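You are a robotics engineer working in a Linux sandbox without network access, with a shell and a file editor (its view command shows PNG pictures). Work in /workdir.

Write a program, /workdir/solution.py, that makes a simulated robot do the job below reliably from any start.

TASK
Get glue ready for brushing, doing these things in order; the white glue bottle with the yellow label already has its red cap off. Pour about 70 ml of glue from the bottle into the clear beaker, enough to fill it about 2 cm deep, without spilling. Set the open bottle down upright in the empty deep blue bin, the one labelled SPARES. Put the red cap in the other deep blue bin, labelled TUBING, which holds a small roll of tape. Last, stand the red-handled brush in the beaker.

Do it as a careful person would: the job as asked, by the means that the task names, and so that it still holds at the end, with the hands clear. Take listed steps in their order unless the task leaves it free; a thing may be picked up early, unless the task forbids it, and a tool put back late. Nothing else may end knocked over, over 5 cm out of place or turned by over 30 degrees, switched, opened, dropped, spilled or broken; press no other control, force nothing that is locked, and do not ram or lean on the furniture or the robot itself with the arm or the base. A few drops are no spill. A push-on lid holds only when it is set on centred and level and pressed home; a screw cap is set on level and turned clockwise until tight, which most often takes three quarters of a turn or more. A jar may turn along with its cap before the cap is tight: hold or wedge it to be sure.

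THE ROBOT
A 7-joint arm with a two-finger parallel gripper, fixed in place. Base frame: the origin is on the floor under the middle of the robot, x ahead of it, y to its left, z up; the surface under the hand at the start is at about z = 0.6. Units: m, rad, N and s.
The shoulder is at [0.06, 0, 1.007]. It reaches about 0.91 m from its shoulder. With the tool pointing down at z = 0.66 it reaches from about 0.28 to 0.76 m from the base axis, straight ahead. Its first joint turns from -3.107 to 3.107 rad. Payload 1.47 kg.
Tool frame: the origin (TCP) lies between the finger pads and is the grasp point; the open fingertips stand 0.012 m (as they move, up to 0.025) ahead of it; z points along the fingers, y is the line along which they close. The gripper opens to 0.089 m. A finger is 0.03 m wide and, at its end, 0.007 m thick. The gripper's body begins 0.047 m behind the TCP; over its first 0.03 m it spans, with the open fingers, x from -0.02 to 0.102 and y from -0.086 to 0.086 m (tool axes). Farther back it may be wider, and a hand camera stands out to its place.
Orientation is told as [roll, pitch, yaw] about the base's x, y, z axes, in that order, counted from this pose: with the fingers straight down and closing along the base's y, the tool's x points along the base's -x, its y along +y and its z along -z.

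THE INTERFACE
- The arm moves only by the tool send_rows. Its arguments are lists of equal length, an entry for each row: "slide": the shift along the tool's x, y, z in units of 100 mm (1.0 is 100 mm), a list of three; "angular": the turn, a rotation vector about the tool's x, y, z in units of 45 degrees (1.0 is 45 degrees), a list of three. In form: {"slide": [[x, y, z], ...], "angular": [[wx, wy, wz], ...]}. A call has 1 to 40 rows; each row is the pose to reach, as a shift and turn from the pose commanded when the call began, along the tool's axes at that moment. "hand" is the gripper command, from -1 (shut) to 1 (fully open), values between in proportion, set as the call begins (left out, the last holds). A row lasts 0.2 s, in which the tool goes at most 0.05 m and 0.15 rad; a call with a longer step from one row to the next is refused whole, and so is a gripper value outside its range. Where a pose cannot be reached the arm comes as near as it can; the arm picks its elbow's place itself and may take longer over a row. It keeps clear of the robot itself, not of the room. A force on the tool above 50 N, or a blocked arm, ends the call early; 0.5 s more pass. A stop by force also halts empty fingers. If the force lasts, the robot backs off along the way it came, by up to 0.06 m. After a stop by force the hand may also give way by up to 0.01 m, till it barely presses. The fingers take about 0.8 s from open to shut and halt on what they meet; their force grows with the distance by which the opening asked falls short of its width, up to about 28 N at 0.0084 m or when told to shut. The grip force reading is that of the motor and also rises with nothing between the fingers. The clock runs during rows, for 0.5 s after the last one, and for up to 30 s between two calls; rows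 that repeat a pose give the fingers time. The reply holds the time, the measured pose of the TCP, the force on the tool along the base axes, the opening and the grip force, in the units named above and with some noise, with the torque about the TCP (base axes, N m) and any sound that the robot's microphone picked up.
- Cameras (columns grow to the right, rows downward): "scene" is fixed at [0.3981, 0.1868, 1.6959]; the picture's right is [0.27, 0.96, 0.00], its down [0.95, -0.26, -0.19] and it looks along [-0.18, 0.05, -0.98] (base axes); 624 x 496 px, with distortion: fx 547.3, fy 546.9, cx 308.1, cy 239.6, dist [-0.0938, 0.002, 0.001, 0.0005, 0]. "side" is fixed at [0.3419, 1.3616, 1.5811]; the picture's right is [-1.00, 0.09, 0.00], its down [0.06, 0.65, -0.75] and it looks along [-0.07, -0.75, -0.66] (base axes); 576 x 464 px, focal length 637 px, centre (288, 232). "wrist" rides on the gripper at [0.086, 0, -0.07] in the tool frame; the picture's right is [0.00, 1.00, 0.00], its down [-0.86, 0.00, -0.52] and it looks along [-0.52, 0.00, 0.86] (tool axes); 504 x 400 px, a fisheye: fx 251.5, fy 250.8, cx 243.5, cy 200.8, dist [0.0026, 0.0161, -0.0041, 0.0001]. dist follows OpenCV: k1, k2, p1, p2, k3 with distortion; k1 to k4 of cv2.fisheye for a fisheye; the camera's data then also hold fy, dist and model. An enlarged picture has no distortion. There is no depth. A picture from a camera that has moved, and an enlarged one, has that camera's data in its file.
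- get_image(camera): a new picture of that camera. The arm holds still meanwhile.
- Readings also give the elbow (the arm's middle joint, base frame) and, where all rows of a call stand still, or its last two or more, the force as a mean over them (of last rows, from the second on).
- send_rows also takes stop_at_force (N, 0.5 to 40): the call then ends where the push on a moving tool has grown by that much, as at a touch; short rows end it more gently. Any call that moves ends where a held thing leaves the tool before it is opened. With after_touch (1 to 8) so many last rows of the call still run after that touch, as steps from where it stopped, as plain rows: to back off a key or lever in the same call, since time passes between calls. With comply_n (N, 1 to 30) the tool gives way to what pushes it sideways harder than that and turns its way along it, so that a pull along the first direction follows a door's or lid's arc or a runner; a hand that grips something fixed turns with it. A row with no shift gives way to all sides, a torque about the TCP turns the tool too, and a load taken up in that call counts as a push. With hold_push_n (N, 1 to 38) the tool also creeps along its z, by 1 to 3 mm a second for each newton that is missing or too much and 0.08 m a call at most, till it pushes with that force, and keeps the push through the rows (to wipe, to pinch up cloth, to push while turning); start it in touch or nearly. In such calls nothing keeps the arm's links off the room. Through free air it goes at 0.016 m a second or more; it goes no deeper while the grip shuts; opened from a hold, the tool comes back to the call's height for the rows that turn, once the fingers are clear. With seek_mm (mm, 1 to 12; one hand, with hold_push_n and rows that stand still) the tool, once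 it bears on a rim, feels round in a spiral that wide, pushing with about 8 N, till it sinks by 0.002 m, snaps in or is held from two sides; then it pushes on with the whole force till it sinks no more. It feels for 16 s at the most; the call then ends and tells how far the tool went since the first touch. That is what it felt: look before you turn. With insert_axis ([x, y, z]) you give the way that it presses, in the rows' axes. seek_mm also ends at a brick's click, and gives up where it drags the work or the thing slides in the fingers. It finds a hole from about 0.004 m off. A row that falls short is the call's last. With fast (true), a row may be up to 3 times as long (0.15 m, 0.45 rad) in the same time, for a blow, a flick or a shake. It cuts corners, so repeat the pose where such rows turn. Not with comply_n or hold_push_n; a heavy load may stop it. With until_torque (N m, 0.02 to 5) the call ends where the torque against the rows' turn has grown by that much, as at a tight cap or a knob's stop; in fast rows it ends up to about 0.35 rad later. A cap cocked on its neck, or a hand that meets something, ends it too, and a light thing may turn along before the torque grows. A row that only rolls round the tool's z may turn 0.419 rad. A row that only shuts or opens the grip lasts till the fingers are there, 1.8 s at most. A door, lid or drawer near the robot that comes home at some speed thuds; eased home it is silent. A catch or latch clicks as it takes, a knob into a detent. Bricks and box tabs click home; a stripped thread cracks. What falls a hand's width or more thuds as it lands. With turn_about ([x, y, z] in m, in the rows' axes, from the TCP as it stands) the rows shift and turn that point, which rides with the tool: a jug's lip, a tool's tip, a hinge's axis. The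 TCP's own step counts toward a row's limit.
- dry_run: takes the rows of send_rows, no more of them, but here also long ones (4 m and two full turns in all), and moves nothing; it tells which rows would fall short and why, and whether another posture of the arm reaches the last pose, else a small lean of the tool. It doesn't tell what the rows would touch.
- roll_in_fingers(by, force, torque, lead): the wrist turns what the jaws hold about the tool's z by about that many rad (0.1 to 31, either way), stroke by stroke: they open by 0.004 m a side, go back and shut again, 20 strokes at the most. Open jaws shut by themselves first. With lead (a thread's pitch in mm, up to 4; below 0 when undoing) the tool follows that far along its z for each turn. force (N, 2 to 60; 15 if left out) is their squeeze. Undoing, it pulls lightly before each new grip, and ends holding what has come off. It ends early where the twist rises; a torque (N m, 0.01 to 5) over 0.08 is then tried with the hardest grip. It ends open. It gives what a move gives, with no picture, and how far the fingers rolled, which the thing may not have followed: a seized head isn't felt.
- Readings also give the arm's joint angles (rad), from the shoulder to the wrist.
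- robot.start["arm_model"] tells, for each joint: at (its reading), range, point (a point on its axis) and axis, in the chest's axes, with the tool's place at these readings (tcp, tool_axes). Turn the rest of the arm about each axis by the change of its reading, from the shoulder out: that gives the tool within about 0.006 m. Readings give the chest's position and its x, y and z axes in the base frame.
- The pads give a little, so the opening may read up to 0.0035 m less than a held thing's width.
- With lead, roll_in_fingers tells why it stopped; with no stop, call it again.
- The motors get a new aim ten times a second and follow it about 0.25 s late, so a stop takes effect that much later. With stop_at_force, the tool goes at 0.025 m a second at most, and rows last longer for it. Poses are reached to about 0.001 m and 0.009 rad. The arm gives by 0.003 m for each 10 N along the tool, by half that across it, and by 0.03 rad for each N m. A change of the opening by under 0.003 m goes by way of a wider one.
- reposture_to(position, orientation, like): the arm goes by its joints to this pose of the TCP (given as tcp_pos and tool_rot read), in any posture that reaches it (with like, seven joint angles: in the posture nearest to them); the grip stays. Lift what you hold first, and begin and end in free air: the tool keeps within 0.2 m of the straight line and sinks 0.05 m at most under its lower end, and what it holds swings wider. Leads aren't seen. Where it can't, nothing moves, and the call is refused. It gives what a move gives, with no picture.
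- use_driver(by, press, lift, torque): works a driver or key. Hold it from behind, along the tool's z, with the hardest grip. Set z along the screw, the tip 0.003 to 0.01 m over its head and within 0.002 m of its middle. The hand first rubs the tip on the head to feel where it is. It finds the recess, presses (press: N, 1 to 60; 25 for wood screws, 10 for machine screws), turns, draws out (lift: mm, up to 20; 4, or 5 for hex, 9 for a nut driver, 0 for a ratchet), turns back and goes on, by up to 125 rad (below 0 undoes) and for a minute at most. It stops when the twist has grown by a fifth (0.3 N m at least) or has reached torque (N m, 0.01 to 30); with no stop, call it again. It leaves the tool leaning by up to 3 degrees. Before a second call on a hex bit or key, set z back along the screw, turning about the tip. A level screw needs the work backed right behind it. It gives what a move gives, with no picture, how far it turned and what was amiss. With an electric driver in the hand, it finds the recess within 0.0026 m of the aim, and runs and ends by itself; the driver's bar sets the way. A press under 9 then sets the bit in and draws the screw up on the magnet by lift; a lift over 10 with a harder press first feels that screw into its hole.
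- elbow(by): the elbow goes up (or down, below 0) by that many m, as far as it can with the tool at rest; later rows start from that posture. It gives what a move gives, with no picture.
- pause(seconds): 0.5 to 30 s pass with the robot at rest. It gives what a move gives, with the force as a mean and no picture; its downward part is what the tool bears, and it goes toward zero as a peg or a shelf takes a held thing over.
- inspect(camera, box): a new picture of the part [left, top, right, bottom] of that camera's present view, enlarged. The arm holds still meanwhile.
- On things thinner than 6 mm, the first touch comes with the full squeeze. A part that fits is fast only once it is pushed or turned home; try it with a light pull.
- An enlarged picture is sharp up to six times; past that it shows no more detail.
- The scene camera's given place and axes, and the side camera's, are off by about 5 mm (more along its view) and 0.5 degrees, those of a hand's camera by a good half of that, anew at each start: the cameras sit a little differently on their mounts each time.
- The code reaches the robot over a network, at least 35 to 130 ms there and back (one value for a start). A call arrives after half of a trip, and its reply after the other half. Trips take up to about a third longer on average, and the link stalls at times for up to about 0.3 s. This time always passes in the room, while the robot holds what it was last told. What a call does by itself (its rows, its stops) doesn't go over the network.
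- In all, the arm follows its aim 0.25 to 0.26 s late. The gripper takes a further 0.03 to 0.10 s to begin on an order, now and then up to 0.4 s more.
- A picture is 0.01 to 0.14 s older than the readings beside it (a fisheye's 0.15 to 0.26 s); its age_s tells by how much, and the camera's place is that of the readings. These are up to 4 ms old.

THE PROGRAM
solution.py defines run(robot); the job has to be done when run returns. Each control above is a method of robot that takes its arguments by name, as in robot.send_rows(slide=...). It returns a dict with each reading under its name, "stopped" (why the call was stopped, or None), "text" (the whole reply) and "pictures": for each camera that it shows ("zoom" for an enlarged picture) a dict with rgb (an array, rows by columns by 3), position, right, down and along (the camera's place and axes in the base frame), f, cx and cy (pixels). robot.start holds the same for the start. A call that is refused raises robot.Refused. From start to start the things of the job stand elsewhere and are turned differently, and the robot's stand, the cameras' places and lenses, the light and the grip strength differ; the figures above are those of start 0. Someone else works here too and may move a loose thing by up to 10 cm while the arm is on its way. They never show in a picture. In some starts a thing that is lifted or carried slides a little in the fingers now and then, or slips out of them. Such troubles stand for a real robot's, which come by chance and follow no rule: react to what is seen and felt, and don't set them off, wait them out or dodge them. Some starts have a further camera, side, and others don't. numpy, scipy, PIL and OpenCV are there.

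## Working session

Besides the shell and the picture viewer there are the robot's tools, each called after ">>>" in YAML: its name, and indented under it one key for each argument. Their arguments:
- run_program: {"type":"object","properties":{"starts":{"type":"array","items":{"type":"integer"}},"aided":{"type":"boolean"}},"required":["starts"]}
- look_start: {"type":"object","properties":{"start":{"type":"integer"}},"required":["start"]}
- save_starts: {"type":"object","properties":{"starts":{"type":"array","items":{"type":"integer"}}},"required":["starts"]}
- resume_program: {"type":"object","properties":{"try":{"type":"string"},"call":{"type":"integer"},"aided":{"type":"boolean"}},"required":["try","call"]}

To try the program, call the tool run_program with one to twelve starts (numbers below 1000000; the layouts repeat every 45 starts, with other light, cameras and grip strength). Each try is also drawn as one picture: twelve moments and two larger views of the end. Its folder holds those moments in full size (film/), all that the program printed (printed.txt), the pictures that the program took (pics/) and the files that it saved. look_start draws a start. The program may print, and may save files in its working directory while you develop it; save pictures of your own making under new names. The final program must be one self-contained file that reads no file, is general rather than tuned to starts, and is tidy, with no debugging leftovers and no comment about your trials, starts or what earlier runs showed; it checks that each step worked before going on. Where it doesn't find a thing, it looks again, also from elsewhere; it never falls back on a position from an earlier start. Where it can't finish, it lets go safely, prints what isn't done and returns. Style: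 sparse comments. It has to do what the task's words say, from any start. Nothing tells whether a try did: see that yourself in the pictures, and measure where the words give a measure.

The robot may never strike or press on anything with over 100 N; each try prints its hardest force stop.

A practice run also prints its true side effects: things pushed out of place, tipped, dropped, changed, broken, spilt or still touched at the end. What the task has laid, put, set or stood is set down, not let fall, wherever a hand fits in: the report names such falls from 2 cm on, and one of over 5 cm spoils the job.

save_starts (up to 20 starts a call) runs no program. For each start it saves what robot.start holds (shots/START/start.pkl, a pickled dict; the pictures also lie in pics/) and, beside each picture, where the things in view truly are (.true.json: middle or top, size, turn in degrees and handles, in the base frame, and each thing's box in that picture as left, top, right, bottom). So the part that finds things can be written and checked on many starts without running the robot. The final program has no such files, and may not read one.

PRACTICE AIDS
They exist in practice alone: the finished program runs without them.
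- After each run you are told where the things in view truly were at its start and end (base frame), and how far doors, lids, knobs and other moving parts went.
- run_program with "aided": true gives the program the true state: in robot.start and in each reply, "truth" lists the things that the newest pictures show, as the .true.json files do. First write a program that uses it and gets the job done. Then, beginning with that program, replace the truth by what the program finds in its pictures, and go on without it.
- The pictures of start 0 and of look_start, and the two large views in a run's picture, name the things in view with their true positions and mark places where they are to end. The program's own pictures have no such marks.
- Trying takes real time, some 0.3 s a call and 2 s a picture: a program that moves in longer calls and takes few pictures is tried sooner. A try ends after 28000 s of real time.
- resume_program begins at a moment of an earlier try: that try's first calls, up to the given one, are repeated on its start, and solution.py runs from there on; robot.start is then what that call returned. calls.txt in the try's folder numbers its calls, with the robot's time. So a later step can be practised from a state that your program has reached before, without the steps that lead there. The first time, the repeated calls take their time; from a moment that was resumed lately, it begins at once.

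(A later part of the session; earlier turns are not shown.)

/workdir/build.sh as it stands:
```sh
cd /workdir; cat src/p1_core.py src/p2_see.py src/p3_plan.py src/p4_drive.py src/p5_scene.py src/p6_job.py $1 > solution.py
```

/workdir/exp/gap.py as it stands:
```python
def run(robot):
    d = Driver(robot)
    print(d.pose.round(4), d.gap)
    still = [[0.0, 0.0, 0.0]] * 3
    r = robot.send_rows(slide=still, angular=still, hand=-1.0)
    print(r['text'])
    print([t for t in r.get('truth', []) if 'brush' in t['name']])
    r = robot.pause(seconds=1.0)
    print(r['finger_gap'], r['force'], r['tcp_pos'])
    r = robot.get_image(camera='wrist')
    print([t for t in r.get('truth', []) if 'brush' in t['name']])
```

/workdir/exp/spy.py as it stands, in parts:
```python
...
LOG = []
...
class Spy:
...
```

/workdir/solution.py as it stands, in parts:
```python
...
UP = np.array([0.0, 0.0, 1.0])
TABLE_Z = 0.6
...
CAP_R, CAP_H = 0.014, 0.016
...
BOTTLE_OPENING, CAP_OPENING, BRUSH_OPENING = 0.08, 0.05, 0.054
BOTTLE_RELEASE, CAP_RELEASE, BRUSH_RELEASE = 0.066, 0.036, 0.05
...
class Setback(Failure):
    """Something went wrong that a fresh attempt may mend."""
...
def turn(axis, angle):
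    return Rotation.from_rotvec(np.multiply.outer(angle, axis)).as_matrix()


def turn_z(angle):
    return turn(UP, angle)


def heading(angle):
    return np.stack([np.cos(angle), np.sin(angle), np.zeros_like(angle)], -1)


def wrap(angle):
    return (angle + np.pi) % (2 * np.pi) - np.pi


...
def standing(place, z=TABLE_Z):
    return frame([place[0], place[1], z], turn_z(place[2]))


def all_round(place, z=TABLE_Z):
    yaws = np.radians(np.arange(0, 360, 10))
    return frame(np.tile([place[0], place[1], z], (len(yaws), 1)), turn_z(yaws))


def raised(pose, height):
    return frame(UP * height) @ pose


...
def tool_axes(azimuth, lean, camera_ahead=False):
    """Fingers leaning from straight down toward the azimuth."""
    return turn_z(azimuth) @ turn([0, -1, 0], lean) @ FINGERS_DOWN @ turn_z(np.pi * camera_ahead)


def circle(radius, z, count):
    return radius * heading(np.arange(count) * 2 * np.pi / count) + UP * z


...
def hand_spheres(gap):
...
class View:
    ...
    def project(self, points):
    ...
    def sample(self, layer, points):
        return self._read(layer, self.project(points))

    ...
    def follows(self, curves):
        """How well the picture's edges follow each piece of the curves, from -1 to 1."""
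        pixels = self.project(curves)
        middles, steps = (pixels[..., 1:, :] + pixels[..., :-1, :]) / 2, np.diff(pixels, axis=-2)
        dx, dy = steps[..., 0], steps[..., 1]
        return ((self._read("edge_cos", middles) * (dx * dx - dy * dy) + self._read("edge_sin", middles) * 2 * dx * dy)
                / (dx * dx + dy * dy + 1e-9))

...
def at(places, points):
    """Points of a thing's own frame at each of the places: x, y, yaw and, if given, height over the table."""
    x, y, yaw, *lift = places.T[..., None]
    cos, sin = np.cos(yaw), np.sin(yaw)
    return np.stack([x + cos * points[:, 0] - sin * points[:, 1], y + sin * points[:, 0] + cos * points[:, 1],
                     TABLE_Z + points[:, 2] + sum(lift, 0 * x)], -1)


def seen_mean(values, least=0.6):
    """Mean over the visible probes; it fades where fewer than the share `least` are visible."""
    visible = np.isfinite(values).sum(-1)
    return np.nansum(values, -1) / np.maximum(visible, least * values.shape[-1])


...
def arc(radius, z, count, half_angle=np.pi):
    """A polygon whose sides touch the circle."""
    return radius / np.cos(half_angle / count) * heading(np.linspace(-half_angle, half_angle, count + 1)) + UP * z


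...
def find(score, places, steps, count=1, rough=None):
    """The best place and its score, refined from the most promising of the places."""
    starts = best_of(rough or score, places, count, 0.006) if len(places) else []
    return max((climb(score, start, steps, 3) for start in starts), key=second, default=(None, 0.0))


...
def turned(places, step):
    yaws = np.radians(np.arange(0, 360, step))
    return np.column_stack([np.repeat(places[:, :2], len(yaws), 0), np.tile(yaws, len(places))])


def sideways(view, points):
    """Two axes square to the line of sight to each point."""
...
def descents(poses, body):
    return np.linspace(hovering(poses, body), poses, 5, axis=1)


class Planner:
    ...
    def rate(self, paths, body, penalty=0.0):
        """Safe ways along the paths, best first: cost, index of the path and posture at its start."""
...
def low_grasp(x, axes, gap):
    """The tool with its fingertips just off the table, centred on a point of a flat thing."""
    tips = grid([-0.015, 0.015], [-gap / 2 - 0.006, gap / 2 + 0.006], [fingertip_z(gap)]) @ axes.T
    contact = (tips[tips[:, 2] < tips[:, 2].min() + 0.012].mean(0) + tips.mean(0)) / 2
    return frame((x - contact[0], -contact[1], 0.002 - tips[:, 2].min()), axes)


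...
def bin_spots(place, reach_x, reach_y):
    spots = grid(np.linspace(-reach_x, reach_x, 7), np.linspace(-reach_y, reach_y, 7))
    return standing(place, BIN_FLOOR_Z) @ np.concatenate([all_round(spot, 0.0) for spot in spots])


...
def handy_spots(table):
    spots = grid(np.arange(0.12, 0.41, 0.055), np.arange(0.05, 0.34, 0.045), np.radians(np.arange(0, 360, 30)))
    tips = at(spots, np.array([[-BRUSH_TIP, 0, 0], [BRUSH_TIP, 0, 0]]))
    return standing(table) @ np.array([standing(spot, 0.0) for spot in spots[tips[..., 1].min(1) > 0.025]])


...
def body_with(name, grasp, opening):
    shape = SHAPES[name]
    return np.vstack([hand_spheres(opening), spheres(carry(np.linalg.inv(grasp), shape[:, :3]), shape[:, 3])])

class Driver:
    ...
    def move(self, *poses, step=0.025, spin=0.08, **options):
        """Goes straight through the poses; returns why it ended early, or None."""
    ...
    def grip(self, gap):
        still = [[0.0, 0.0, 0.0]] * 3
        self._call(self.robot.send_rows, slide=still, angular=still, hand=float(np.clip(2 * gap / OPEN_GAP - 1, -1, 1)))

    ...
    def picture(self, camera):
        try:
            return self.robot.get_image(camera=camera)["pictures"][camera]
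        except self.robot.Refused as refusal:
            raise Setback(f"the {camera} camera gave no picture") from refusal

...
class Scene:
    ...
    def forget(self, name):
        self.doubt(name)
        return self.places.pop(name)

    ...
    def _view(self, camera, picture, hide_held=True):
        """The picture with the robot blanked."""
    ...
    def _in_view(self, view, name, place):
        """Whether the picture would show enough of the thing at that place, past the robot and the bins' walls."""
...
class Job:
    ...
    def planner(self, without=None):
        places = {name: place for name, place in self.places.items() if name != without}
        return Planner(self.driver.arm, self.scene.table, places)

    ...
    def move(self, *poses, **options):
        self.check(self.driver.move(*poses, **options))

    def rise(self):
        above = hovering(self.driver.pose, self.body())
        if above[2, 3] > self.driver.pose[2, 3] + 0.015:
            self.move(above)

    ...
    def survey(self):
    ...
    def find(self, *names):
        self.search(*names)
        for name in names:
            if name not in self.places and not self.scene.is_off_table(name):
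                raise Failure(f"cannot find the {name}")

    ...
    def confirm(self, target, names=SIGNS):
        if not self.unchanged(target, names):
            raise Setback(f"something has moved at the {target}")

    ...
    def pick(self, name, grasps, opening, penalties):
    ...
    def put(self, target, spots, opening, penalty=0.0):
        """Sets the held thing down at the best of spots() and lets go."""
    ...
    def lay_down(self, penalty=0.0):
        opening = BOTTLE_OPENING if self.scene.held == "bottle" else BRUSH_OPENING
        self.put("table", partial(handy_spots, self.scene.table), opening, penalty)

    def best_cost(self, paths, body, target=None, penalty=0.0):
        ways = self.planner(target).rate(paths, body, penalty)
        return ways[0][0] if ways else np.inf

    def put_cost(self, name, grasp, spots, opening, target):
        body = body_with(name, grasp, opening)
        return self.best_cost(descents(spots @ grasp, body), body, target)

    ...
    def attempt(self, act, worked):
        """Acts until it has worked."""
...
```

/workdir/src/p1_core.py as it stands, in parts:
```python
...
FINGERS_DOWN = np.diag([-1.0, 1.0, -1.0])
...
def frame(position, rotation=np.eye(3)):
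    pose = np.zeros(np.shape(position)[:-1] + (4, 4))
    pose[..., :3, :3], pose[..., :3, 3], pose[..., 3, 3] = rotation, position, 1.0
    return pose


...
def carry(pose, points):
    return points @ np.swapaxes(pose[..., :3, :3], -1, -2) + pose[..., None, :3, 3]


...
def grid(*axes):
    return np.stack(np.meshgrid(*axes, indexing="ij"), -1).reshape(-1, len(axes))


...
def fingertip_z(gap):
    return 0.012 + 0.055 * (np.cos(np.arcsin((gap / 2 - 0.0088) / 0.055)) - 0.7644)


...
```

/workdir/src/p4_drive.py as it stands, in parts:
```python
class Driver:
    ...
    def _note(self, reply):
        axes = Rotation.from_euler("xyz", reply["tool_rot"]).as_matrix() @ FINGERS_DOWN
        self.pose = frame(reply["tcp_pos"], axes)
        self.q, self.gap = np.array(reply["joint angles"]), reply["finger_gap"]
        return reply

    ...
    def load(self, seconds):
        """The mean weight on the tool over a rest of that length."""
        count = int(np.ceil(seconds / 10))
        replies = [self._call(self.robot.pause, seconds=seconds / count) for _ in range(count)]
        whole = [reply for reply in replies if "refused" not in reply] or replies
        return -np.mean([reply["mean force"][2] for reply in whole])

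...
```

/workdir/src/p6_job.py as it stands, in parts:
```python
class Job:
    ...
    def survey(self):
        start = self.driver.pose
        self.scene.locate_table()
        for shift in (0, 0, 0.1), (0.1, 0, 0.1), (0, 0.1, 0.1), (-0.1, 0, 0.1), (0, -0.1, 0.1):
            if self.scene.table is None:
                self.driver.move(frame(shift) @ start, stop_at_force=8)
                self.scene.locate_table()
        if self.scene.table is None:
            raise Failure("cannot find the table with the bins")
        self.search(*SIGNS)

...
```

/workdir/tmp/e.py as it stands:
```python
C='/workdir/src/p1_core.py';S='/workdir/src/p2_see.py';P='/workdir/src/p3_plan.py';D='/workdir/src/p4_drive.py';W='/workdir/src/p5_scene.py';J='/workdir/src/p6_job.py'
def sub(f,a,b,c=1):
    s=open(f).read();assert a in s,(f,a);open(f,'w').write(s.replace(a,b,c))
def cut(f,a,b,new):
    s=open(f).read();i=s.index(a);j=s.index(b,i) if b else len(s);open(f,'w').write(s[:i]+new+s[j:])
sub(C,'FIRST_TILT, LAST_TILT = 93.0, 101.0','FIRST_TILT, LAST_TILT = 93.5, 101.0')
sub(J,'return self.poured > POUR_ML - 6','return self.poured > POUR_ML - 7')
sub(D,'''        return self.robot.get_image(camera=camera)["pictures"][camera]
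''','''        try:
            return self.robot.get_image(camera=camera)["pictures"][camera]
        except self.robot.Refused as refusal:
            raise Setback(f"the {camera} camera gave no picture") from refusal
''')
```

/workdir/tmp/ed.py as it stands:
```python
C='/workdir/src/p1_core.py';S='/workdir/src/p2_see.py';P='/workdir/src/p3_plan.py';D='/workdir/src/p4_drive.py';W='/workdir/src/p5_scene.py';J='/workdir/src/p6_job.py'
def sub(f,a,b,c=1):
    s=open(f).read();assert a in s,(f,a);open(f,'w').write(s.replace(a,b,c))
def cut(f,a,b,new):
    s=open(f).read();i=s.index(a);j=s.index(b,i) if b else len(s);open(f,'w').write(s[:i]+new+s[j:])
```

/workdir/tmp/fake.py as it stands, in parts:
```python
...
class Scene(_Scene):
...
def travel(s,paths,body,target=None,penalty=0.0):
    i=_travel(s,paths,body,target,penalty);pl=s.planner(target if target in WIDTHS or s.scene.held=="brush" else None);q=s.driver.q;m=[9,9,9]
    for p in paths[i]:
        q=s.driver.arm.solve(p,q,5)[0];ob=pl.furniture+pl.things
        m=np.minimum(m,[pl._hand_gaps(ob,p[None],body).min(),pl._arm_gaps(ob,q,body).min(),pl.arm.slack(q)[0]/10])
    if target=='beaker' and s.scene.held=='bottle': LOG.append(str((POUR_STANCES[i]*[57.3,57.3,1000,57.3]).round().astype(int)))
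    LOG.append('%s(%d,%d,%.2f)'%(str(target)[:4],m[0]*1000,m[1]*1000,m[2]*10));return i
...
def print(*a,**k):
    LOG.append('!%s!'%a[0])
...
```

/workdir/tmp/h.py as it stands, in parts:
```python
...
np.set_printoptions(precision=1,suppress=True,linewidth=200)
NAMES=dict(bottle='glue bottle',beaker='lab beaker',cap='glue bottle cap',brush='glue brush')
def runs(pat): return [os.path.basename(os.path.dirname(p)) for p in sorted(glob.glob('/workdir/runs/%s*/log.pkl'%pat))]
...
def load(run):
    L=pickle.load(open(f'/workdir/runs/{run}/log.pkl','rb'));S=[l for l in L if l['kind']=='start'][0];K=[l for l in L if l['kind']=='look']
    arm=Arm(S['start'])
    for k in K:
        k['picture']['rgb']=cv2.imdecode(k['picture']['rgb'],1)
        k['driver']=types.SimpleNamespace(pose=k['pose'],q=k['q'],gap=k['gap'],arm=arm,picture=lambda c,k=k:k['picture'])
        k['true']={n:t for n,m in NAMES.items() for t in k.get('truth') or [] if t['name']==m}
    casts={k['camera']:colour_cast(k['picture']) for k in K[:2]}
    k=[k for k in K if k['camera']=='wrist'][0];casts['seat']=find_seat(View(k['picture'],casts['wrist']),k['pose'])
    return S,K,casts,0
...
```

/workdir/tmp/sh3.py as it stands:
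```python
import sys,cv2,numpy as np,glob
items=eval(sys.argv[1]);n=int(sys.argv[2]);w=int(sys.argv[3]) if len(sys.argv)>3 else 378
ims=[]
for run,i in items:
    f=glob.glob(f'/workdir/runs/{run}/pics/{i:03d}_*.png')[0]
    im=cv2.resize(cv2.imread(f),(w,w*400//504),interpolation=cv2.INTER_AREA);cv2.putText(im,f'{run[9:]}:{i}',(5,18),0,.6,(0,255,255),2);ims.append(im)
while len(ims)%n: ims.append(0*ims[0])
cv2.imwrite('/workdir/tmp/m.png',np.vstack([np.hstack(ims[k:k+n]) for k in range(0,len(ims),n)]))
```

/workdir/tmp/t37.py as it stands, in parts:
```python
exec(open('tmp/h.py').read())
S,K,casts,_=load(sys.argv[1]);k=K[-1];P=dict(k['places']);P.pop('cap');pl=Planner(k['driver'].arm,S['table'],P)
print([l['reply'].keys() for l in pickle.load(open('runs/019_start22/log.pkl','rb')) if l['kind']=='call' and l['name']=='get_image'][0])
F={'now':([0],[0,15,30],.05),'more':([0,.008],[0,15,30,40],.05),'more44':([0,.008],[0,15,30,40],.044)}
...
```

```bash
cd /workdir; bash build.sh; cat > tmp/t40.py <<'EOF'
exec(open('tmp/h.py').read())
np.set_printoptions(precision=3)
for run in runs('019')+runs('021'):
    L=pickle.load(open(f'runs/{run}/log.pkl','rb'));C=[l for l in L if l['kind']=='call'];pose=None;o=[];last=None
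    for c in C:
        r=c['reply']
        if 'tcp_pos' not in r: continue
        new=frame(r['tcp_pos'],Rotation.from_euler('xyz',r['tool_rot']).as_matrix()@FINGERS_DOWN)
        if c['name']=='send_rows' and c['args'].get('stop_at_force')==6:
            goal=pose[:3,3]+pose[:3,:3]@np.array(c['args']['slide'][-1])*.1
            last=(new[:3,3]-goal)*1000
        if c['name']=='send_rows' and c['args'].get('hand')==-1 and new[2,3]<.66:
            tips=grid([-0.015, 0.015], [-r['finger_gap'] / 2, r['finger_gap'] / 2], [fingertip_z(max(r['finger_gap'],0))])
            z=carry(new,tips)[:,2].reshape(2,2).min(0)
            o.append('dz%.1f gap%.0f tips%s F%.1f up%.1f'%(last[2],r['finger_gap']*1000,((z-.6)*1000).round(1),r['mean force'][2],(new[2,3]-pose[2,3])*1000))
        pose=new
    print(run[9:],*o,sep=' | ')
for run in ['008_start13','011_start4','019_start22']:
    L=pickle.load(open(f'runs/{run}/log.pkl','rb'));K=[l for l in L if l['kind']=='look'];last=None
    print(run)
    for i,k in enumerate(K):
        x=[x for x in k.get('truth') or [] if x['name']=='glue bottle cap']
        if x and (last is None or np.abs(np.subtract(x[0]['centre'],last)).max()>.003): print('  ',i,k['camera'],k.get('held'),x[0]);last=x[0]['centre']
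EOF
python3 tmp/t40.py; awk '{printf "%s;",$0}' runs/022_start100/calls.txt | cut -c3300-5200; ls runs/022_start100/pics | grep png | tr '\n' ' '
```

```text
20 | dz-0.5 gap29 tips[1.5 1.3] F-0.1 up-0.1 | dz-0.5 gap23 tips[2.  2.1] F-0.0 up0.5
22 | dz-0.1 gap29 tips[2.1 2.2] F0.2 up0.2 | dz1.8 gap29 tips[8.  7.8] F0.0 up0.1 | dz1.8 gap23 tips[3.8 3.8] F-0.1 up-0.1
23 | dz1.1 gap29 tips[2.8 3. ] F0.2 up-0.2 | dz0.6 gap23 tips[2.5 2.6] F-0.2 up-0.1
25 | dz0.1 gap28 tips[2.3 2.3] F-0.0 up0.1 | dz0.2 gap23 tips[2.6 5.9] F-0.1 up-0.3 | dz0.0 gap23 tips[2.4 2.3] F0.1 up0.3
27 | dz-0.2 gap28 tips[2.  1.9] F0.2 up0.1 | dz-0.3 gap38 tips[1.9 2. ] F0.1 up0.2 | dz-0.1 gap23 tips[2.1 2.1] F0.1 up0.1
28 | dz-0.1 gap29 tips[1.7 1.8] F0.1 up-0.1 | dz0.9 gap38 tips[3.3 3.5] F-0.1 up0.3 | dz-0.3 gap23 tips[2. 2.] F0.1 up0.2
29 | dz-0.5 gap29 tips[1.6 1.7] F0.2 up0.0 | dz-0.6 gap23 tips[1.6 1.6] F-0.0 up0.1 | dz0.2 gap23 tips[2.4 2.3] F0.0 up0.1
31 | dz-0.5 gap28 tips[1.6 1.6] F-0.1 up0.1 | dz0.2 gap39 tips[2.1 2.1] F-0.3 up-0.3 | dz0.1 gap23 tips[2.1 2.2] F0.3 up0.0
32 | dz0.1 gap29 tips[2.2 2.2] F-0.2 up0.1 | dz-0.3 gap23 tips[5.8 2.7] F0.3 up0.2 | dz0.4 gap23 tips[2.5 2.6] F-0.3 up0.1
33 | dz0.0 gap28 tips[2.2 2.2] F-0.1 up0.1 | dz-0.6 gap23 tips[1.6 1.7] F0.2 up0.2
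6 | dz-0.7 gap29 tips[1.4 1.4] F-0.1 up0.1 | dz-1.3 gap23 tips[4.4 1.5] F0.2 up0.1 | dz0.3 gap23 tips[2.6 2.5] F-0.1 up0.2
8 | dz-0.1 gap29 tips[2.2 2.3] F-0.2 up0.4 | dz1.7 gap23 tips[3.8 3.8] F0.1 up0.0
34 | dz-0.4 gap29 tips[1.8 1.8] F-0.3 up0.1 | dz-0.3 gap23 tips[1.4 1.4] F-0.1 up-0.3
36 | dz-1.1 gap29 tips[0.9 1.1] F0.0 up0.1 | dz0.3 gap23 tips[2.4 2.4] F-0.0 up0.1
37 | dz0.1 gap28 tips[2.1 2.2] F0.1 up0.1 | dz0.2 gap23 tips[2.3 2.3] F0.1 up0.1 | dz-0.3 gap23 tips[2.2 2.1] F0.4 up0.4
38 | dz-1.6 gap29 tips[0.6 0.7] F-0.0 up0.2 | dz-0.7 gap23 tips[2.2 2.3] F-0.1 up0.9 | dz-0.2 gap23 tips[1.4 1.5] F0.1 up-0.5
39 | dz0.2 gap29 tips[2.2 2.2] F0.1 up0.0 | dz0.5 gap38 tips[2.8 2.9] F-0.0 up0.2 | dz-0.2 gap23 tips[1.5 1.5] F-0.1 up-0.4
40 | dz-0.4 gap28 tips[1.7 1.8] F-0.1 up0.1 | dz-0.3 gap38 tips[1.8 2. ] F0.2 up0.1 | dz0.2 gap23 tips[2.3 2.4] F-0.3 up0.1
41 | dz0.0 gap28 tips[2.1 2.2] F-0.1 up0.1 | dz0.3 gap23 tips[2.5 2.4] F-0.1 up0.1
43 | dz0.3 gap28 tips[2.6 2.5] F-0.1 up0.2 | dz-0.1 gap24 tips[3.1 3. ] F0.1 up1.1
44 | dz0.6 gap29 tips[2.5 2.4] F0.1 up-0.1 | dz-0.9 gap23 tips[1.2 1.3] F0.0 up0.2 | dz0.5 gap23 tips[2.7 2.7] F-0.0 up0.1 | dz0.5 gap23 tips[2.7 2.7] F-0.0 up0.2
52 | dz0.2 gap28 tips[2.4 2.5] F0.3 up0.2 | dz-0.2 gap23 tips[2.  1.9] F-0.1 up0.1 | dz-0.2 gap23 tips[2.1 2.1] F-0.0 up0.2
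58 | dz1.3 gap28 tips[3.4 3.4] F-0.3 up0.1 | dz0.2 gap39 tips[7.9 3.1] F0.1 up0.2 | dz-1.0 gap23 tips[1.2 1.3] F0.3 up0.2
71 | dz0.3 gap28 tips[2.3 2.2] F-0.1 up0.0 | dz-1.1 gap24 tips[1.3 1.2] F-0.1 up0.4 | dz-0.5 gap23 tips[1.6 1.5] F0.1 up0.0
008_start13
   0 scene None {'name': 'glue bottle cap', 'centre': [0.389, 0.177, 0.608], 'size': [0.029, 0.028, 0.016], 'yaw': -135.0, 'tilt': 0, 'foot_top_z': [0.6, 0.616]}
   27 wrist cap {'name': 'glue bottle cap', 'centre': [0.389, 0.177, 0.783], 'size': [0.029, 0.028, 0.016], 'yaw': -135.0, 'tilt': 0, 'foot_top_z': [0.775, 0.791]}
   28 wrist cap {'name': 'glue bottle cap', 'centre': [0.222, 0.429, 0.763], 'size': [0.029, 0.028, 0.016], 'yaw': 144.0, 'tilt': 4, 'foot_top_z': [0.754, 0.772]}
   29 wrist None {'name': 'glue bottle cap', 'centre': [0.204, 0.455, 0.612], 'size': [0.029, 0.028, 0.016], 'yaw': 132.0, 'tilt': 0, 'foot_top_z': [0.604, 0.62]}
011_start4
   0 scene None {'name': 'glue bottle cap', 'centre': [0.242, 0.253, 0.608], 'size': [0.029, 0.028, 0.016], 'yaw': -135.0, 'tilt': 0, 'foot_top_z': [0.6, 0.616]}
   45 wrist cap {'name': 'glue bottle cap', 'centre': [0.241, 0.254, 0.783], 'size': [0.029, 0.028, 0.016], 'yaw': -135.0, 'tilt': 0, 'foot_top_z': [0.775, 0.791]}
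   46 wrist cap {'name': 'glue bottle cap', 'centre': [0.036, 0.472, 0.784], 'size': [0.029, 0.028, 0.016], 'yaw': -60.0, 'tilt': 0, 'foot_top_z': [0.775, 0.792]}
   47 wrist None {'name': 'glue bottle cap', 'centre': [-0.012, 0.487, 0.619], 'size': [0.029, 0.028, 0.016], 'yaw': 16.0, 'tilt': 90, 'foot_top_z': [0.601, 0.636]}
019_start22
   0 scene None {'name': 'glue bottle cap', 'centre': [0.251, 0.315, 0.608], 'size': [0.029, 0.028, 0.016], 'yaw': -135.0, 'tilt': 0, 'foot_top_z': [0.6, 0.616]}
   33 wrist cap {'name': 'glue bottle cap', 'centre': [0.251, 0.315, 0.785], 'size': [0.029, 0.028, 0.016], 'yaw': -134.0, 'tilt': 0, 'foot_top_z': [0.777, 0.794]}
   34 wrist cap {'name': 'glue bottle cap', 'centre': [0.049, 0.532, 0.783], 'size': [0.029, 0.028, 0.016], 'yaw': -90.0, 'tilt': 0, 'foot_top_z': [0.775, 0.791]}
   35 wrist None {'name': 'glue bottle cap', 'centre': [0.041, 0.523, 0.612], 'size': [0.029, 0.028, 0.016], 'yaw': -109.0, 'tilt': 0, 'foot_top_z': [0.604, 0.62]}
   63 wrist cap {'name': 'glue bottle cap', 'centre': [0.041, 0.522, 0.781], 'size': [0.029, 0.028, 0.016], 'yaw': -109.0, 'tilt': 0, 'foot_top_z': [0.773, 0.789]}
   64 wrist cap {'name': 'glue bottle cap', 'centre': [0.042, 0.526, 0.783], 'size': [0.029, 0.028, 0.016], 'yaw': -105.0, 'tilt': 0, 'foot_top_z': [0.775, 0.791]}
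   65 wrist None {'name': 'glue bottle cap', 'centre': [0.042, 0.525, 0.612], 'size': [0.029, 0.028, 0.016], 'yaw': -105.0, 'tilt': 0, 'foot_top_z': [0.604, 0.62]}
.0 s get_image;162 539.2 s reposture_to;163 541.4 s reposture_to;164 542.9 s reposture_to;165 545.1 s reposture_to;166 545.2 s get_image;167 547.2 s get_image;168 550.9 s send_rows;169 553.0 s reposture_to;170 554.5 s reposture_to;171 556.0 s reposture_to;172 557.4 s reposture_to;173 557.5 s get_image;174 559.5 s send_rows;175 565.9 s send_rows;176 566.0 s get_image;177 567.3 s send_rows;178 571.3 s send_rows;179 571.4 s get_image;180 573.2 s send_rows;181 573.3 s get_image;182 575.8 s send_rows;183 575.9 s get_image;184 578.4 s reposture_to;185 579.6 s pause;186 580.5 s reposture_to;187 581.5 s reposture_to;188 582.6 s reposture_to;189 583.7 s reposture_to;190 584.6 s reposture_to;191 586.1 s reposture_to;192 587.7 s reposture_to;193 587.8 s get_image;194 589.9 s send_rows;195 597.1 s send_rows;196 600.5 s send_rows;197 601.9 s send_rows;198 604.1 s send_rows;199 604.2 s get_image;200 605.3 s get_image;201 606.1 s get_image;202 609.3 s send_rows;203 612.2 s reposture_to;204 613.7 s reposture_to;205 615.3 s reposture_to;206 616.8 s reposture_to;207 618.2 s reposture_to;208 619.7 s reposture_to;209 619.8 s get_image;210 621.3 s send_rows;211 627.7 s send_rows;212 627.8 s get_image;213 629.2 s send_rows;214 633.0 s send_rows;215 633.1 s get_image;216 635.6 s send_rows;217 635.7 s get_image;218 636.9 s get_image;219 639.6 s send_rows;220 642.0 s reposture_to;221 642.1 s get_image;222 643.5 s send_rows;223 650.1 s send_rows;224 650.2 s get_image;225 651.4 s send_rows;226 655.2 s send_rows;227 655.3 s get_image;228 657.3 s send_rows;229 657.4 s get_image;230 659.5 s send_rows;231 660.5 s send_rows;232 660.6 s get_image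;233 661.8 s get_image;234 665.1 s reposture_to;235 666.5 s reposture_to;236 666.6 s get_image;237 668.3 s get_image;238 671.4 s reposture_to;239 671.5 s get_image;240 673.6 s get_image;241 675.6 s reposture_to;242 676.8 s reposture_to;243 676.9 s get_image;24
000_scene.png 000_side.png 000_wrist.png 001_scene.png 002_wrist.png 003_wrist.png 004_scene.png 007_wrist.png 008_scene.png 016_wrist.png 017_scene.png 021_wrist.png 022_scene.png 026_wrist.png 030_wrist.png 034_wrist.png 036_wrist.png 038_wrist.png 053_wrist.png 057_wrist.png 062_wrist.png 066_wrist.png 068_wrist.png 094_wrist.png 096_wrist.png 120_wrist.png 122_wrist.png 146_wrist.png 150_wrist.png 154_wrist.png 160_wrist.png 163_wrist.png 166_wrist.png 169_wrist.png 171_wrist.png 174_wrist.png 175_scene.png 180_wrist.png 183_wrist.png 186_wrist.png 188_wrist.png 192_wrist.png 193_scene.png 198_wrist.png 199_scene.png 205_wrist.png 208_wrist.png 211_wrist.png 213_wrist.png 215_wrist.png 227_wrist.png 233_wrist.png 234_wrist.png 235_scene.png 243_wrist.png 246_wrist.png 249_wrist.png 251_wrist.png 252_scene.png 255_wrist.png 258_wrist.png 261_wrist.png 263_wrist.png 266_wrist.png 267_scene.png 270_wrist.png 271_scene.png 273_wrist.png 274_scene.png 277_wrist.png 278_scene.png 282_wrist.png 285_wrist.png 288_wrist.png 292_wrist.png 293_scene.png 296_wrist.png 297_scene.png 301_wrist.png 304_wrist.png 307_wrist.png 309_wrist.png 311_wrist.png 321_wrist.png 325_wrist.png 331_wrist.png 
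```

```bash
cd /workdir; python3 tmp/sh3.py "[('022_start100',i) for i in (163,166,169,171,174,180,183,186,188,192,198,205,208,211,213,215)]" 4 378
```

```text
(no output)
```

View /workdir/tmp/m.png

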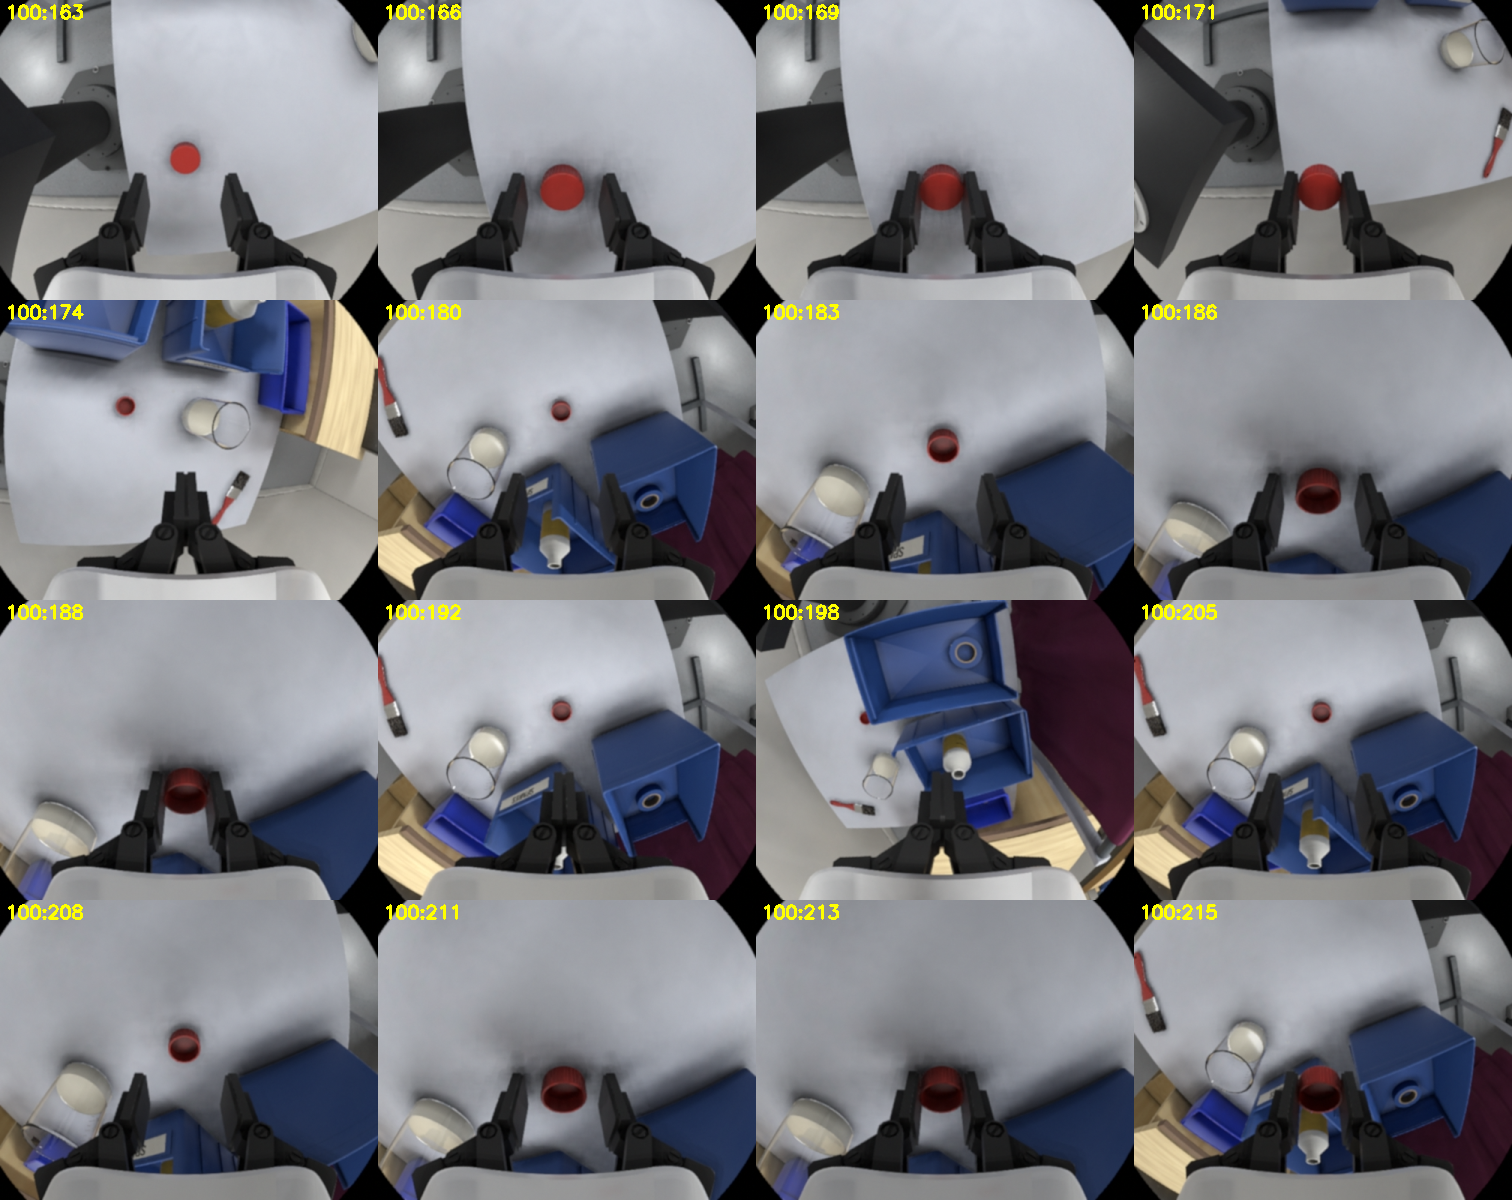

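```bash
cd /workdir; mkdir -p tmp/src_v1; cp src/* tmp/src_v1/; cat tmp/ed.py > tmp/e.py; cat >> tmp/e.py <<'EOF'
# low grasps nearer the table
sub(P,'''    return frame((x - contact[0], -contact[1], 0.002 - tips[:, 2].min()), axes)''',
'''    clearance = max(0.0015 - (gap + 0.012) * abs(axes[2, 1]) / 2, -0.0005)
    return frame((x - contact[0], -contact[1], clearance - tips[:, 2].min()), axes)''')
sub(S,'''def brush_score(view, places):''','''def cap_lying(quarters):
    """The cap in the frame of its place, its top tipped toward x by so many quarter turns."""
    axes = turn([0, 1, 0], quarters * np.pi / 2)
    return frame(UP * (CAP_R if quarters % 2 else CAP_H / 2) - axes[:, 2] * CAP_H / 2, axes)


def lying_cap_score(view, quarters, places):
    def points(local):
        return at(places, carry(cap_lying(quarters), local))

    middle, top = (points(UP[None] * z) for z in (CAP_H / 2, CAP_H))
    axis, sight = (top - middle) / (CAP_H / 2), view.position - middle
    facing = (axis * sight).sum(-1)[:, 0] / np.linalg.norm(sight[:, 0], axis=1)
    outward = circle(1, 0, 28)[:, :2] @ sideways(view, middle[:, 0])
    along = (outward * axis).sum(-1, keepdims=True)
    radial = outward - along * axis
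    outline = middle + np.sign(along) * CAP_H / 2 * axis + CAP_R * radial / np.sqrt(1.001 - along ** 2)
    inside, outside = (view.sample("red", outline + margin * outward) for margin in (-0.0012, 0.0012))
    top_edge, mouth_edge = (seen_mean(view.follows(points(arc(CAP_R, z, 24)))) for z in (CAP_H, 0.0))
    hollows = [seen_mean(np.tanh((view.sample("grey", points(circle(CAP_R - 0.001, z, 24)))
                                  - view.sample("grey", points(circle(CAP_R - 0.004, z, 24)))) / 0.2)) for z in (CAP_H, 0.0)]
    end = np.where(facing > 0, top_edge + 0.3 - np.abs(hollows[0]), mouth_edge + hollows[1] - 0.3)
    return seen_mean(inside - outside) + 0.5 * end


def find_lie(view, place):
    """By how many quarter turns the cap has tipped, and its place with the heading of its top."""
    found = []
    for quarters in range(3):
        spots = turned(disc(place, 0.008, 0.002), 15 if quarters == 1 else 360)
        spots = np.column_stack([spots, np.full(len(spots), place[3])])
        best, score = find(partial(lying_cap_score, view, quarters), spots, (0.001, 0.001, 0.1 * (quarters == 1)))
        found.append((score, quarters, best[:3]))
    return max(found, key=lambda lie: lie[0])[1:]


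def disc(centre, radius, step):
    steps = step * np.arange(-(radius // step), radius // step + 1)
    offsets = grid(steps, steps, [0.0])
    return offsets[np.linalg.norm(offsets, axis=1) <= radius] + [centre[0], centre[1], 0]


def brush_score(view, places):''')
cut(W,'def disc(centre','def apart','')
sub(S,'''    disc = grid(*[np.arange(-0.028, 0.0285, 0.001)] * 2, [CAP_H / 2])
    disc = disc[np.hypot(disc[:, 0], disc[:, 1]) < 0.028]
''','''    patch = disc((0, 0), 0.028, 0.001) + UP * CAP_H / 2
''')
sub(S,'at(place[None], disc))[0])','at(place[None], patch))[0])')
sub(S,'weight @ disc[:, :2]','weight @ patch[:, :2]')

sub(W,'''        self.grasp_known = False

''','''        self.grasp_known = False
        self.cap_fell, self.cap_quarters, self.cap_yaw = False, 0, 0.0

''')
sub(W,'''    def doubt(self, name):''','''    def yaw(self, name):
        """Where a thing points; None if it is the same all round."""
        if name == "brush":
            return self.places[name][2]
        return self.cap_yaw if name == "cap" and self.cap_quarters == 1 else None

    def stances(self, name):
        place, yaw, floor = self.places[name], self.yaw(name), self.floor(name)
        return all_round(place, floor) if yaw is None else standing((*place[:2], yaw), floor)[None]

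    def doubt(self, name):''')
cut(W,'        tool, floor = self.driver.pose, self.floor(name)','    def locate_table','''        tool, floor, lay = self.driver.pose, self.floor(name), self.yaw(name)
        place, yaw = self.forget(name), np.arctan2(tool[1, 0], tool[0, 0])
        lay = yaw if lay is None else lay
        yaw += np.pi * (np.cos(yaw - lay) < 0)
        middle = tool[:3, 3] + (place[:2] - tool[:2, 3]) @ heading(lay)[:2] * heading(yaw)
        pose = standing((*middle[:2], yaw), floor) @ (cap_lying(self.cap_quarters) if name == "cap" else np.eye(4))
        self.held, self.grasp_known, self.first_slide, self.slide = name, True, None, None
        self.grasp = self.first_grasp = np.linalg.inv(pose) @ tool

    def let_go(self, set_down):
        pose, name = self.driver.pose @ np.linalg.inv(self.grasp), self.held
        self.held = None
        if name == "cap":
            self.cap_fell |= not set_down
            self.cap_quarters = round(1 - pose[2, 2]) if set_down else 0
            self.cap_yaw = np.arctan2(pose[1, 2], pose[0, 2])
            pose = frame(carry(pose, UP[None] * CAP_H / 2)[0])
        if set_down and pose[2, 2] > 0.9:
            self.places[name] = np.array([pose[0, 3], pose[1, 3], np.arctan2(pose[1, 0], pose[0, 0])])
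            self.errors[name], self.sightings[name] = 0.012, 1

    def examine_cap(self):
        """Whether a close look shows the cap lying as it is taken to."""
        view, place = self._view("wrist", self.driver.picture("wrist")), self.places["cap"]
        if not self._in_view(view, "cap", place):
            return True
        quarters, (*_, yaw) = find_lie(view, [*place, self.floor("cap") - TABLE_Z])
        same = quarters == self.cap_quarters and (quarters != 1 or abs(wrap(yaw - self.cap_yaw)) < 0.35)
        if not same:
            self.cap_quarters, self.cap_yaw = quarters, yaw
        return same

''')
sub(W,'''        lifts = self.floor(name) - TABLE_Z + (np.arange(-0.004, 0.005, 0.002) if close else np.zeros(1))
''','''        lift = self.floor(name) - TABLE_Z + (CAP_R - CAP_H / 2) * (name == "cap" and self.cap_quarters == 1)
        lifts = lift + (np.arange(-0.004, 0.005, 0.002) if close else np.zeros(1))
''')

sub(P,'''def brush_grasps():''','''def cap_grasps(leans, sides=(0.0,)):
    return np.array([low_grasp(0.0, tool_axes(side, np.radians(lean), True), 2 * CAP_R)
                     for side in sides for lean in leans])


def brush_grasps():''')

sub(J,'''            place, floor = self.places[name], self.scene.floor(name)
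            poses = standing(place, floor)[None] if name == "brush" else all_round(place, floor)
            return (poses[:, None] @ grasps).reshape(-1, 4, 4)
''','''            return (self.scene.stances(name)[:, None] @ grasps).reshape(-1, 4, 4)
''')
sub(J,'''            self.confirm(name)
        self.driver.grip(0.0)''','''            self.confirm(name)
            if name == "cap" and self.scene.cap_fell and not self.scene.examine_cap():
                raise Setback("the cap lies another way up")
        self.driver.grip(0.0)''')
cut(J,'    def lay_down(','    def best_cost','''    def lay_down(self, penalty=0.0):
        name, spots = self.scene.held, handy_spots(self.scene.table)
        if name == "cap":
            spots, penalty = self.cap_rests(spots)
        self.put("table", lambda: spots, {"bottle": BOTTLE_OPENING, "cap": CAP_RELEASE}.get(name, BRUSH_OPENING), penalty)

    def pick_costs(self, spots, grasps, opening, penalties):
        """What the best of the grasps would cost at each of the spots, 5 at most."""
        hand, costs = hand_spheres(opening), np.full(len(spots), 5.0)
        paths = descents((spots[:, None] @ grasps).reshape(-1, 4, 4), hand)
        for cost, index, _ in self.planner().rate(paths, hand, np.resize(penalties, len(paths)))[::-1]:
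            costs[index // len(grasps)] = min(cost, 5.0)
        return costs

''')
sub(J,'''    def put_cost(self, name, grasp, spots, opening, target):
        body = body_with(name, grasp, opening)
        return self.best_cost(descents(spots @ grasp, body), body, target)''','''    def put_cost(self, name, grasp, spots, opening, target, penalty=0.0):
        body = body_with(name, grasp, opening)
        return self.best_cost(descents(spots @ grasp, body), body, target, penalty)''')
cut(J,'    def stow_cap(self):','    def is_in','''    def cap_rests(self, spots):
        """The cap on the spots every way up, with what it would still cost to right it from there."""
        turning = np.concatenate([cap_grasps([-38]), cap_grasps([52], [np.pi])])
        costs = [self.pick_costs(spots @ frame([0, 0, 0], turn_z(yaw)), turning, CAP_OPENING, 0.0) for yaw in (0, np.pi)]
        poses = np.concatenate([spots @ cap_lying(quarters) for quarters in (0, 1, -1, 2)])
        return poses, np.concatenate([np.zeros(len(spots)), 3 + costs[0], 3 + costs[1], 6 + np.minimum(*costs)])

    def right_cap(self):
        """Gives a tipped cap a quarter turn toward upright, or first lays it where it can be gripped for that."""
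        scene = self.scene
        if scene.held != "cap":
            grasps = cap_grasps([-38, -20, 0, 15, 30, 52], [0.0, np.pi] if scene.cap_quarters == 1 else [0.0])
            rests, costs = self.cap_rests(handy_spots(scene.table)[::5])
            penalties = [self.put_cost("cap", grasp, rests, CAP_RELEASE, "cap", costs)
                         for grasp in np.linalg.inv(cap_lying(scene.cap_quarters)) @ grasps]
            self.pick("cap", grasps, CAP_OPENING, penalties)
        self.lay_down()

    def stow_cap(self):
        def spots():
            return bin_spots(self.places["tubing"], 0.075, 0.036)

        self.find("tubing", "cap")
        if self.scene.cap_quarters:
            self.right_cap()
            return
        if self.scene.held != "cap":
            leans = np.array([0, 15, 30])
            penalties = [self.put_cost("cap", grasp, spots(), CAP_RELEASE, "cap") for grasp in cap_grasps(leans)]
            self.pick("cap", cap_grasps(leans), CAP_OPENING, penalties + 0.005 * leans)
        self.put("tubing", spots, CAP_RELEASE)

''')
cut(J,'        spots, hand = handy_spots(scene.table), hand_spheres(BRUSH_OPENING)','    def brush_stands','''        self.lay_down(self.pick_costs(handy_spots(scene.table), direct, BRUSH_OPENING, costs))

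''')
EOF
python3 tmp/e.py
cat > exp/drop.py <<'EOF'


def _examine(s, _e=Scene.examine_cap):
    before = (s.cap_quarters, round(np.degrees(s.cap_yaw)))
    same = _e(s)
    k = next(l for l in LOG[::-1] if l['kind'] == 'look')
    k.update(held=None, grasp=None, places=dict(s.places), shifts={}, missing=set(), slide=None, names=[], pose=s.driver.pose, q=s.driver.q, gap=s.driver.gap,
             examine=(before, s.cap_quarters, s.cap_yaw), floor=s.floor('cap'))
    t = [t for t in k['truth'] or [] if t['name'] == 'glue bottle cap']
    print('  examine', before, '->', s.cap_quarters, round(np.degrees(s.cap_yaw)), s.places['cap'][:2].round(3), t and (t[0]['centre'], t[0]['tilt'], t[0]['yaw']))
    if ZOOM:
        v = s._view('wrist', dict(k['picture'], rgb=cv2.imdecode(k['picture']['rgb'], 1)))
        u = v.project(at(s.places['cap'][None], UP[None] * .01))[0, 0]
        z = dict(s.driver.robot.inspect(camera='wrist', box=[int(u[0]) - 55, int(u[1]) - 44, int(u[0]) + 55, int(u[1]) + 44])['pictures']['zoom'])
        z['rgb'] = cv2.imencode('.png', z['rgb'])[1]; k['zoom'] = z
    return same
Scene.examine_cap = _examine
ZOOM = True
ROUNDS = 3


def run(robot):
    job = Job(Spy(robot)); s = job.scene; rng = np.random.default_rng(int(robot.start['tcp_pos'][0] * 1e4) % 1000)
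    try:
        job.survey()
        for n in range(ROUNDS):
            def take():
                job.find('cap')
                if s.cap_quarters: return job.right_cap()
                job.pick('cap', cap_grasps([0, 15, 30]), CAP_OPENING, [0, .1, .2])
            job.attempt(take, lambda: s.held == 'cap')
            spots = handy_spots(s.table); spots = spots[rng.permutation(len(spots))[:200]]
            far = np.min([np.linalg.norm(spots[:, :2, 3] - p[:2], axis=1) for m, p in s.places.items()], 0)
            mid = np.linalg.norm(spots[:, :2, 3] - carry(standing(s.table), np.array([[.3, .22, 0]]))[0, :2], axis=1)
            pen = 10 * mid - 10 * np.minimum(far, .12) + 2
            goals = raised(spots @ frame([0, 0, 0], turn([0, 1, 0], rng.choice([-1, 1]) * rng.uniform(.5, .8))) @ s.grasp, rng.uniform(.06, .1))
            i = job.travel(descents(goals, job.body()), job.body(), None, pen)
            job.driver.move(goals[i]); job.driver.grip(0.06); s.let_go(False); job.driver.load(1); job.rise()
            print('DROPPED', n)
        job.attempt(job.stow_cap, partial(job.is_in, 'cap', 'tubing'))
    except Failure as f:
        print('FAILED', f)
    finally:
        pickle.dump(LOG, open('log.pkl', 'wb'))
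EOF
bash build.sh "exp/spy.py exp/drop.py"; python3 -c "import ast;ast.parse(open('/workdir/solution.py').read())"; cat tmp/fake.py
```

```text
import sys,time,pickle,json;sys.path.insert(0,'tmp')
from lay import truth
exec(''.join(open('src/'+f).read() for f in ['p1_core.py','p2_see.py','p3_plan.py','p4_drive.py','p5_scene.py','p6_job.py']))
np.set_printoptions(precision=2,suppress=True,linewidth=200)
TABLES={**pickle.load(open('tmp/tables0.pkl','rb')),**pickle.load(open('tmp/tables30.pkl','rb'))}
def true_places(T):
    P={}
    for n,k in dict(bottle='glue bottle',beaker='lab beaker',cap='glue bottle cap',brush='glue brush').items():
        P[n]=np.array([*T[k]['centre'][:2],np.radians(T[k]['yaw'])])
    a=np.radians(T['glue bottle cap']['yaw']+180)
    b=sorted(T['tops'].values(),key=lambda t:np.dot(t['top'][:2],[np.cos(a),np.sin(a)]))
    for n,t in zip(('tubing','spares'),b): P[n]=np.array([*t['top'][:2],np.radians(t['yaw']-90)])
    P['tape']=P['tubing']+0.06*heading(P['tubing'][2])
    return P
WIDTHS=dict(bottle=.052,cap=.027,brush=.021)
class Fake:
    class Refused(Exception): pass
    def __init__(s,start):
        s.start=start;s.arm=Arm(start);s.q=np.array(start['joint angles']);s.gap=OPEN_GAP;s.n=0;s.w=1.66;s.job=None
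    def out(s,stopped=None,text=''):
        s.n+=1;p=s.arm.forward(s.q)[0][0]
        return {'tcp_pos':p[:3,3],'tool_rot':Rotation.from_matrix(p[:3,:3]@FINGERS_DOWN).as_euler('xyz'),'joint angles':s.q.copy(),'finger_gap':s.gap,'stopped':stopped,'text':text,'mean force':[0,0,-s.w]}
    def send_rows(s,slide,angular,hand=None,stop_at_force=None):
        p=s.arm.forward(s.q)[0][0];sc=s.job.scene
        if hand is not None:
            s.gap=(hand+1)*OPEN_GAP/2
            if hand==-1: s.gap=1.0*WIDTHS[min(WIDTHS,key=lambda n:np.hypot(*(sc.places[n][:2]-p[:2,3])))]
        for a,b in zip(slide,angular):
            t=p@frame(np.array(a)*0.1,turn(np.array(b),np.pi/4))
            q,e=s.arm.solve(t,s.q,5);s.q=q[0]
            if e[0]>1e-3 or s.arm.slack(s.q)<-0.08: return s.out(None,'out of reach')
            if sc.held:
                o=t@np.linalg.inv(sc.grasp)
                if stop_at_force and carry(o,SHAPES[sc.held][:,:3])[:,2].min()<0.601: return s.out('force')
                if sc.held=='bottle': s.w=min(s.w,1.66-0.065*(np.degrees(np.arccos(min(1,o[2,2])))-81))
        return s.out()
    def reposture_to(s,position,orientation,like): s.q=np.array(like);return s.out()
    def pause(s,seconds): return s.out()
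_Scene=Scene
class Scene(_Scene):
    def __init__(s,driver,pictures):
        super().__init__(driver,pictures);s.places.update(PL);s.table=TAB
    def locate_table(s): pass
    def look(s,cam,names=0):
        if s.held: s.slide=s.first_slide=np.zeros(4)
        s.brush_stands=s.held!='brush' and 'brush' not in s.places
    def is_sure(s,n):
        s.count=getattr(s,'count',0)+1;return n in s.places and s.count>2
    def take(s,n):
        super().take(n);z=s.grasp[:3,2];LOG.append('%s L%.0f'%(n,np.degrees(np.arctan2(z[0],-z[2]))))
_travel=Job.travel
def travel(s,paths,body,target=None,penalty=0.0):
    i=_travel(s,paths,body,target,penalty);pl=s.planner(target if target in WIDTHS or s.scene.held=="brush" else None);q=s.driver.q;m=[9,9,9]
    for p in paths[i]:
        q=s.driver.arm.solve(p,q,5)[0];ob=pl.furniture+pl.things
        m=np.minimum(m,[pl._hand_gaps(ob,p[None],body).min(),pl._arm_gaps(ob,q,body).min(),pl.arm.slack(q)[0]/10])
    if target=='beaker' and s.scene.held=='bottle': LOG.append(str((POUR_STANCES[i]*[57.3,57.3,1000,57.3]).round().astype(int)))
    LOG.append('%s(%d,%d,%.2f)'%(str(target)[:4],m[0]*1000,m[1]*1000,m[2]*10));return i
Job.travel=travel
_route=Planner.route
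def route(s,*a):
    r=_route(s,*a)
    if len(r[1])!=1: LOG.append('[%s]'%len(r[1]))
    if a[3] is not None and len(r[1]):
        qs=np.vstack([segment(x,y,.05) for x,y in pairwise([a[0],*r[1]])]);LOG.append('T%.0f'%np.degrees(np.arccos((s.arm.forward(qs)[0][:,2,:3]@a[3]).clip(-1,1))).max())
    return r
Planner.route=route
import builtins
def print(*a,**k):
    LOG.append('!%s!'%a[0])
if __name__=='__main__':
  for i in eval(sys.argv[1]):
    st,T=truth(i);PL=true_places(T);PL['tray']=pickle.load(open('tmp/trays.pkl','rb'))[i%45];TAB=TABLES[i];LOG=[];t0=time.time()
    r=Fake(st);r.job=Job(r)
    try: r.job.do()
    except Failure as e: LOG.append('FAIL %s'%e)
    builtins.print(i,' '.join(LOG),'n%d t%.0f'%(r.n,time.time()-t0),flush=True)
```

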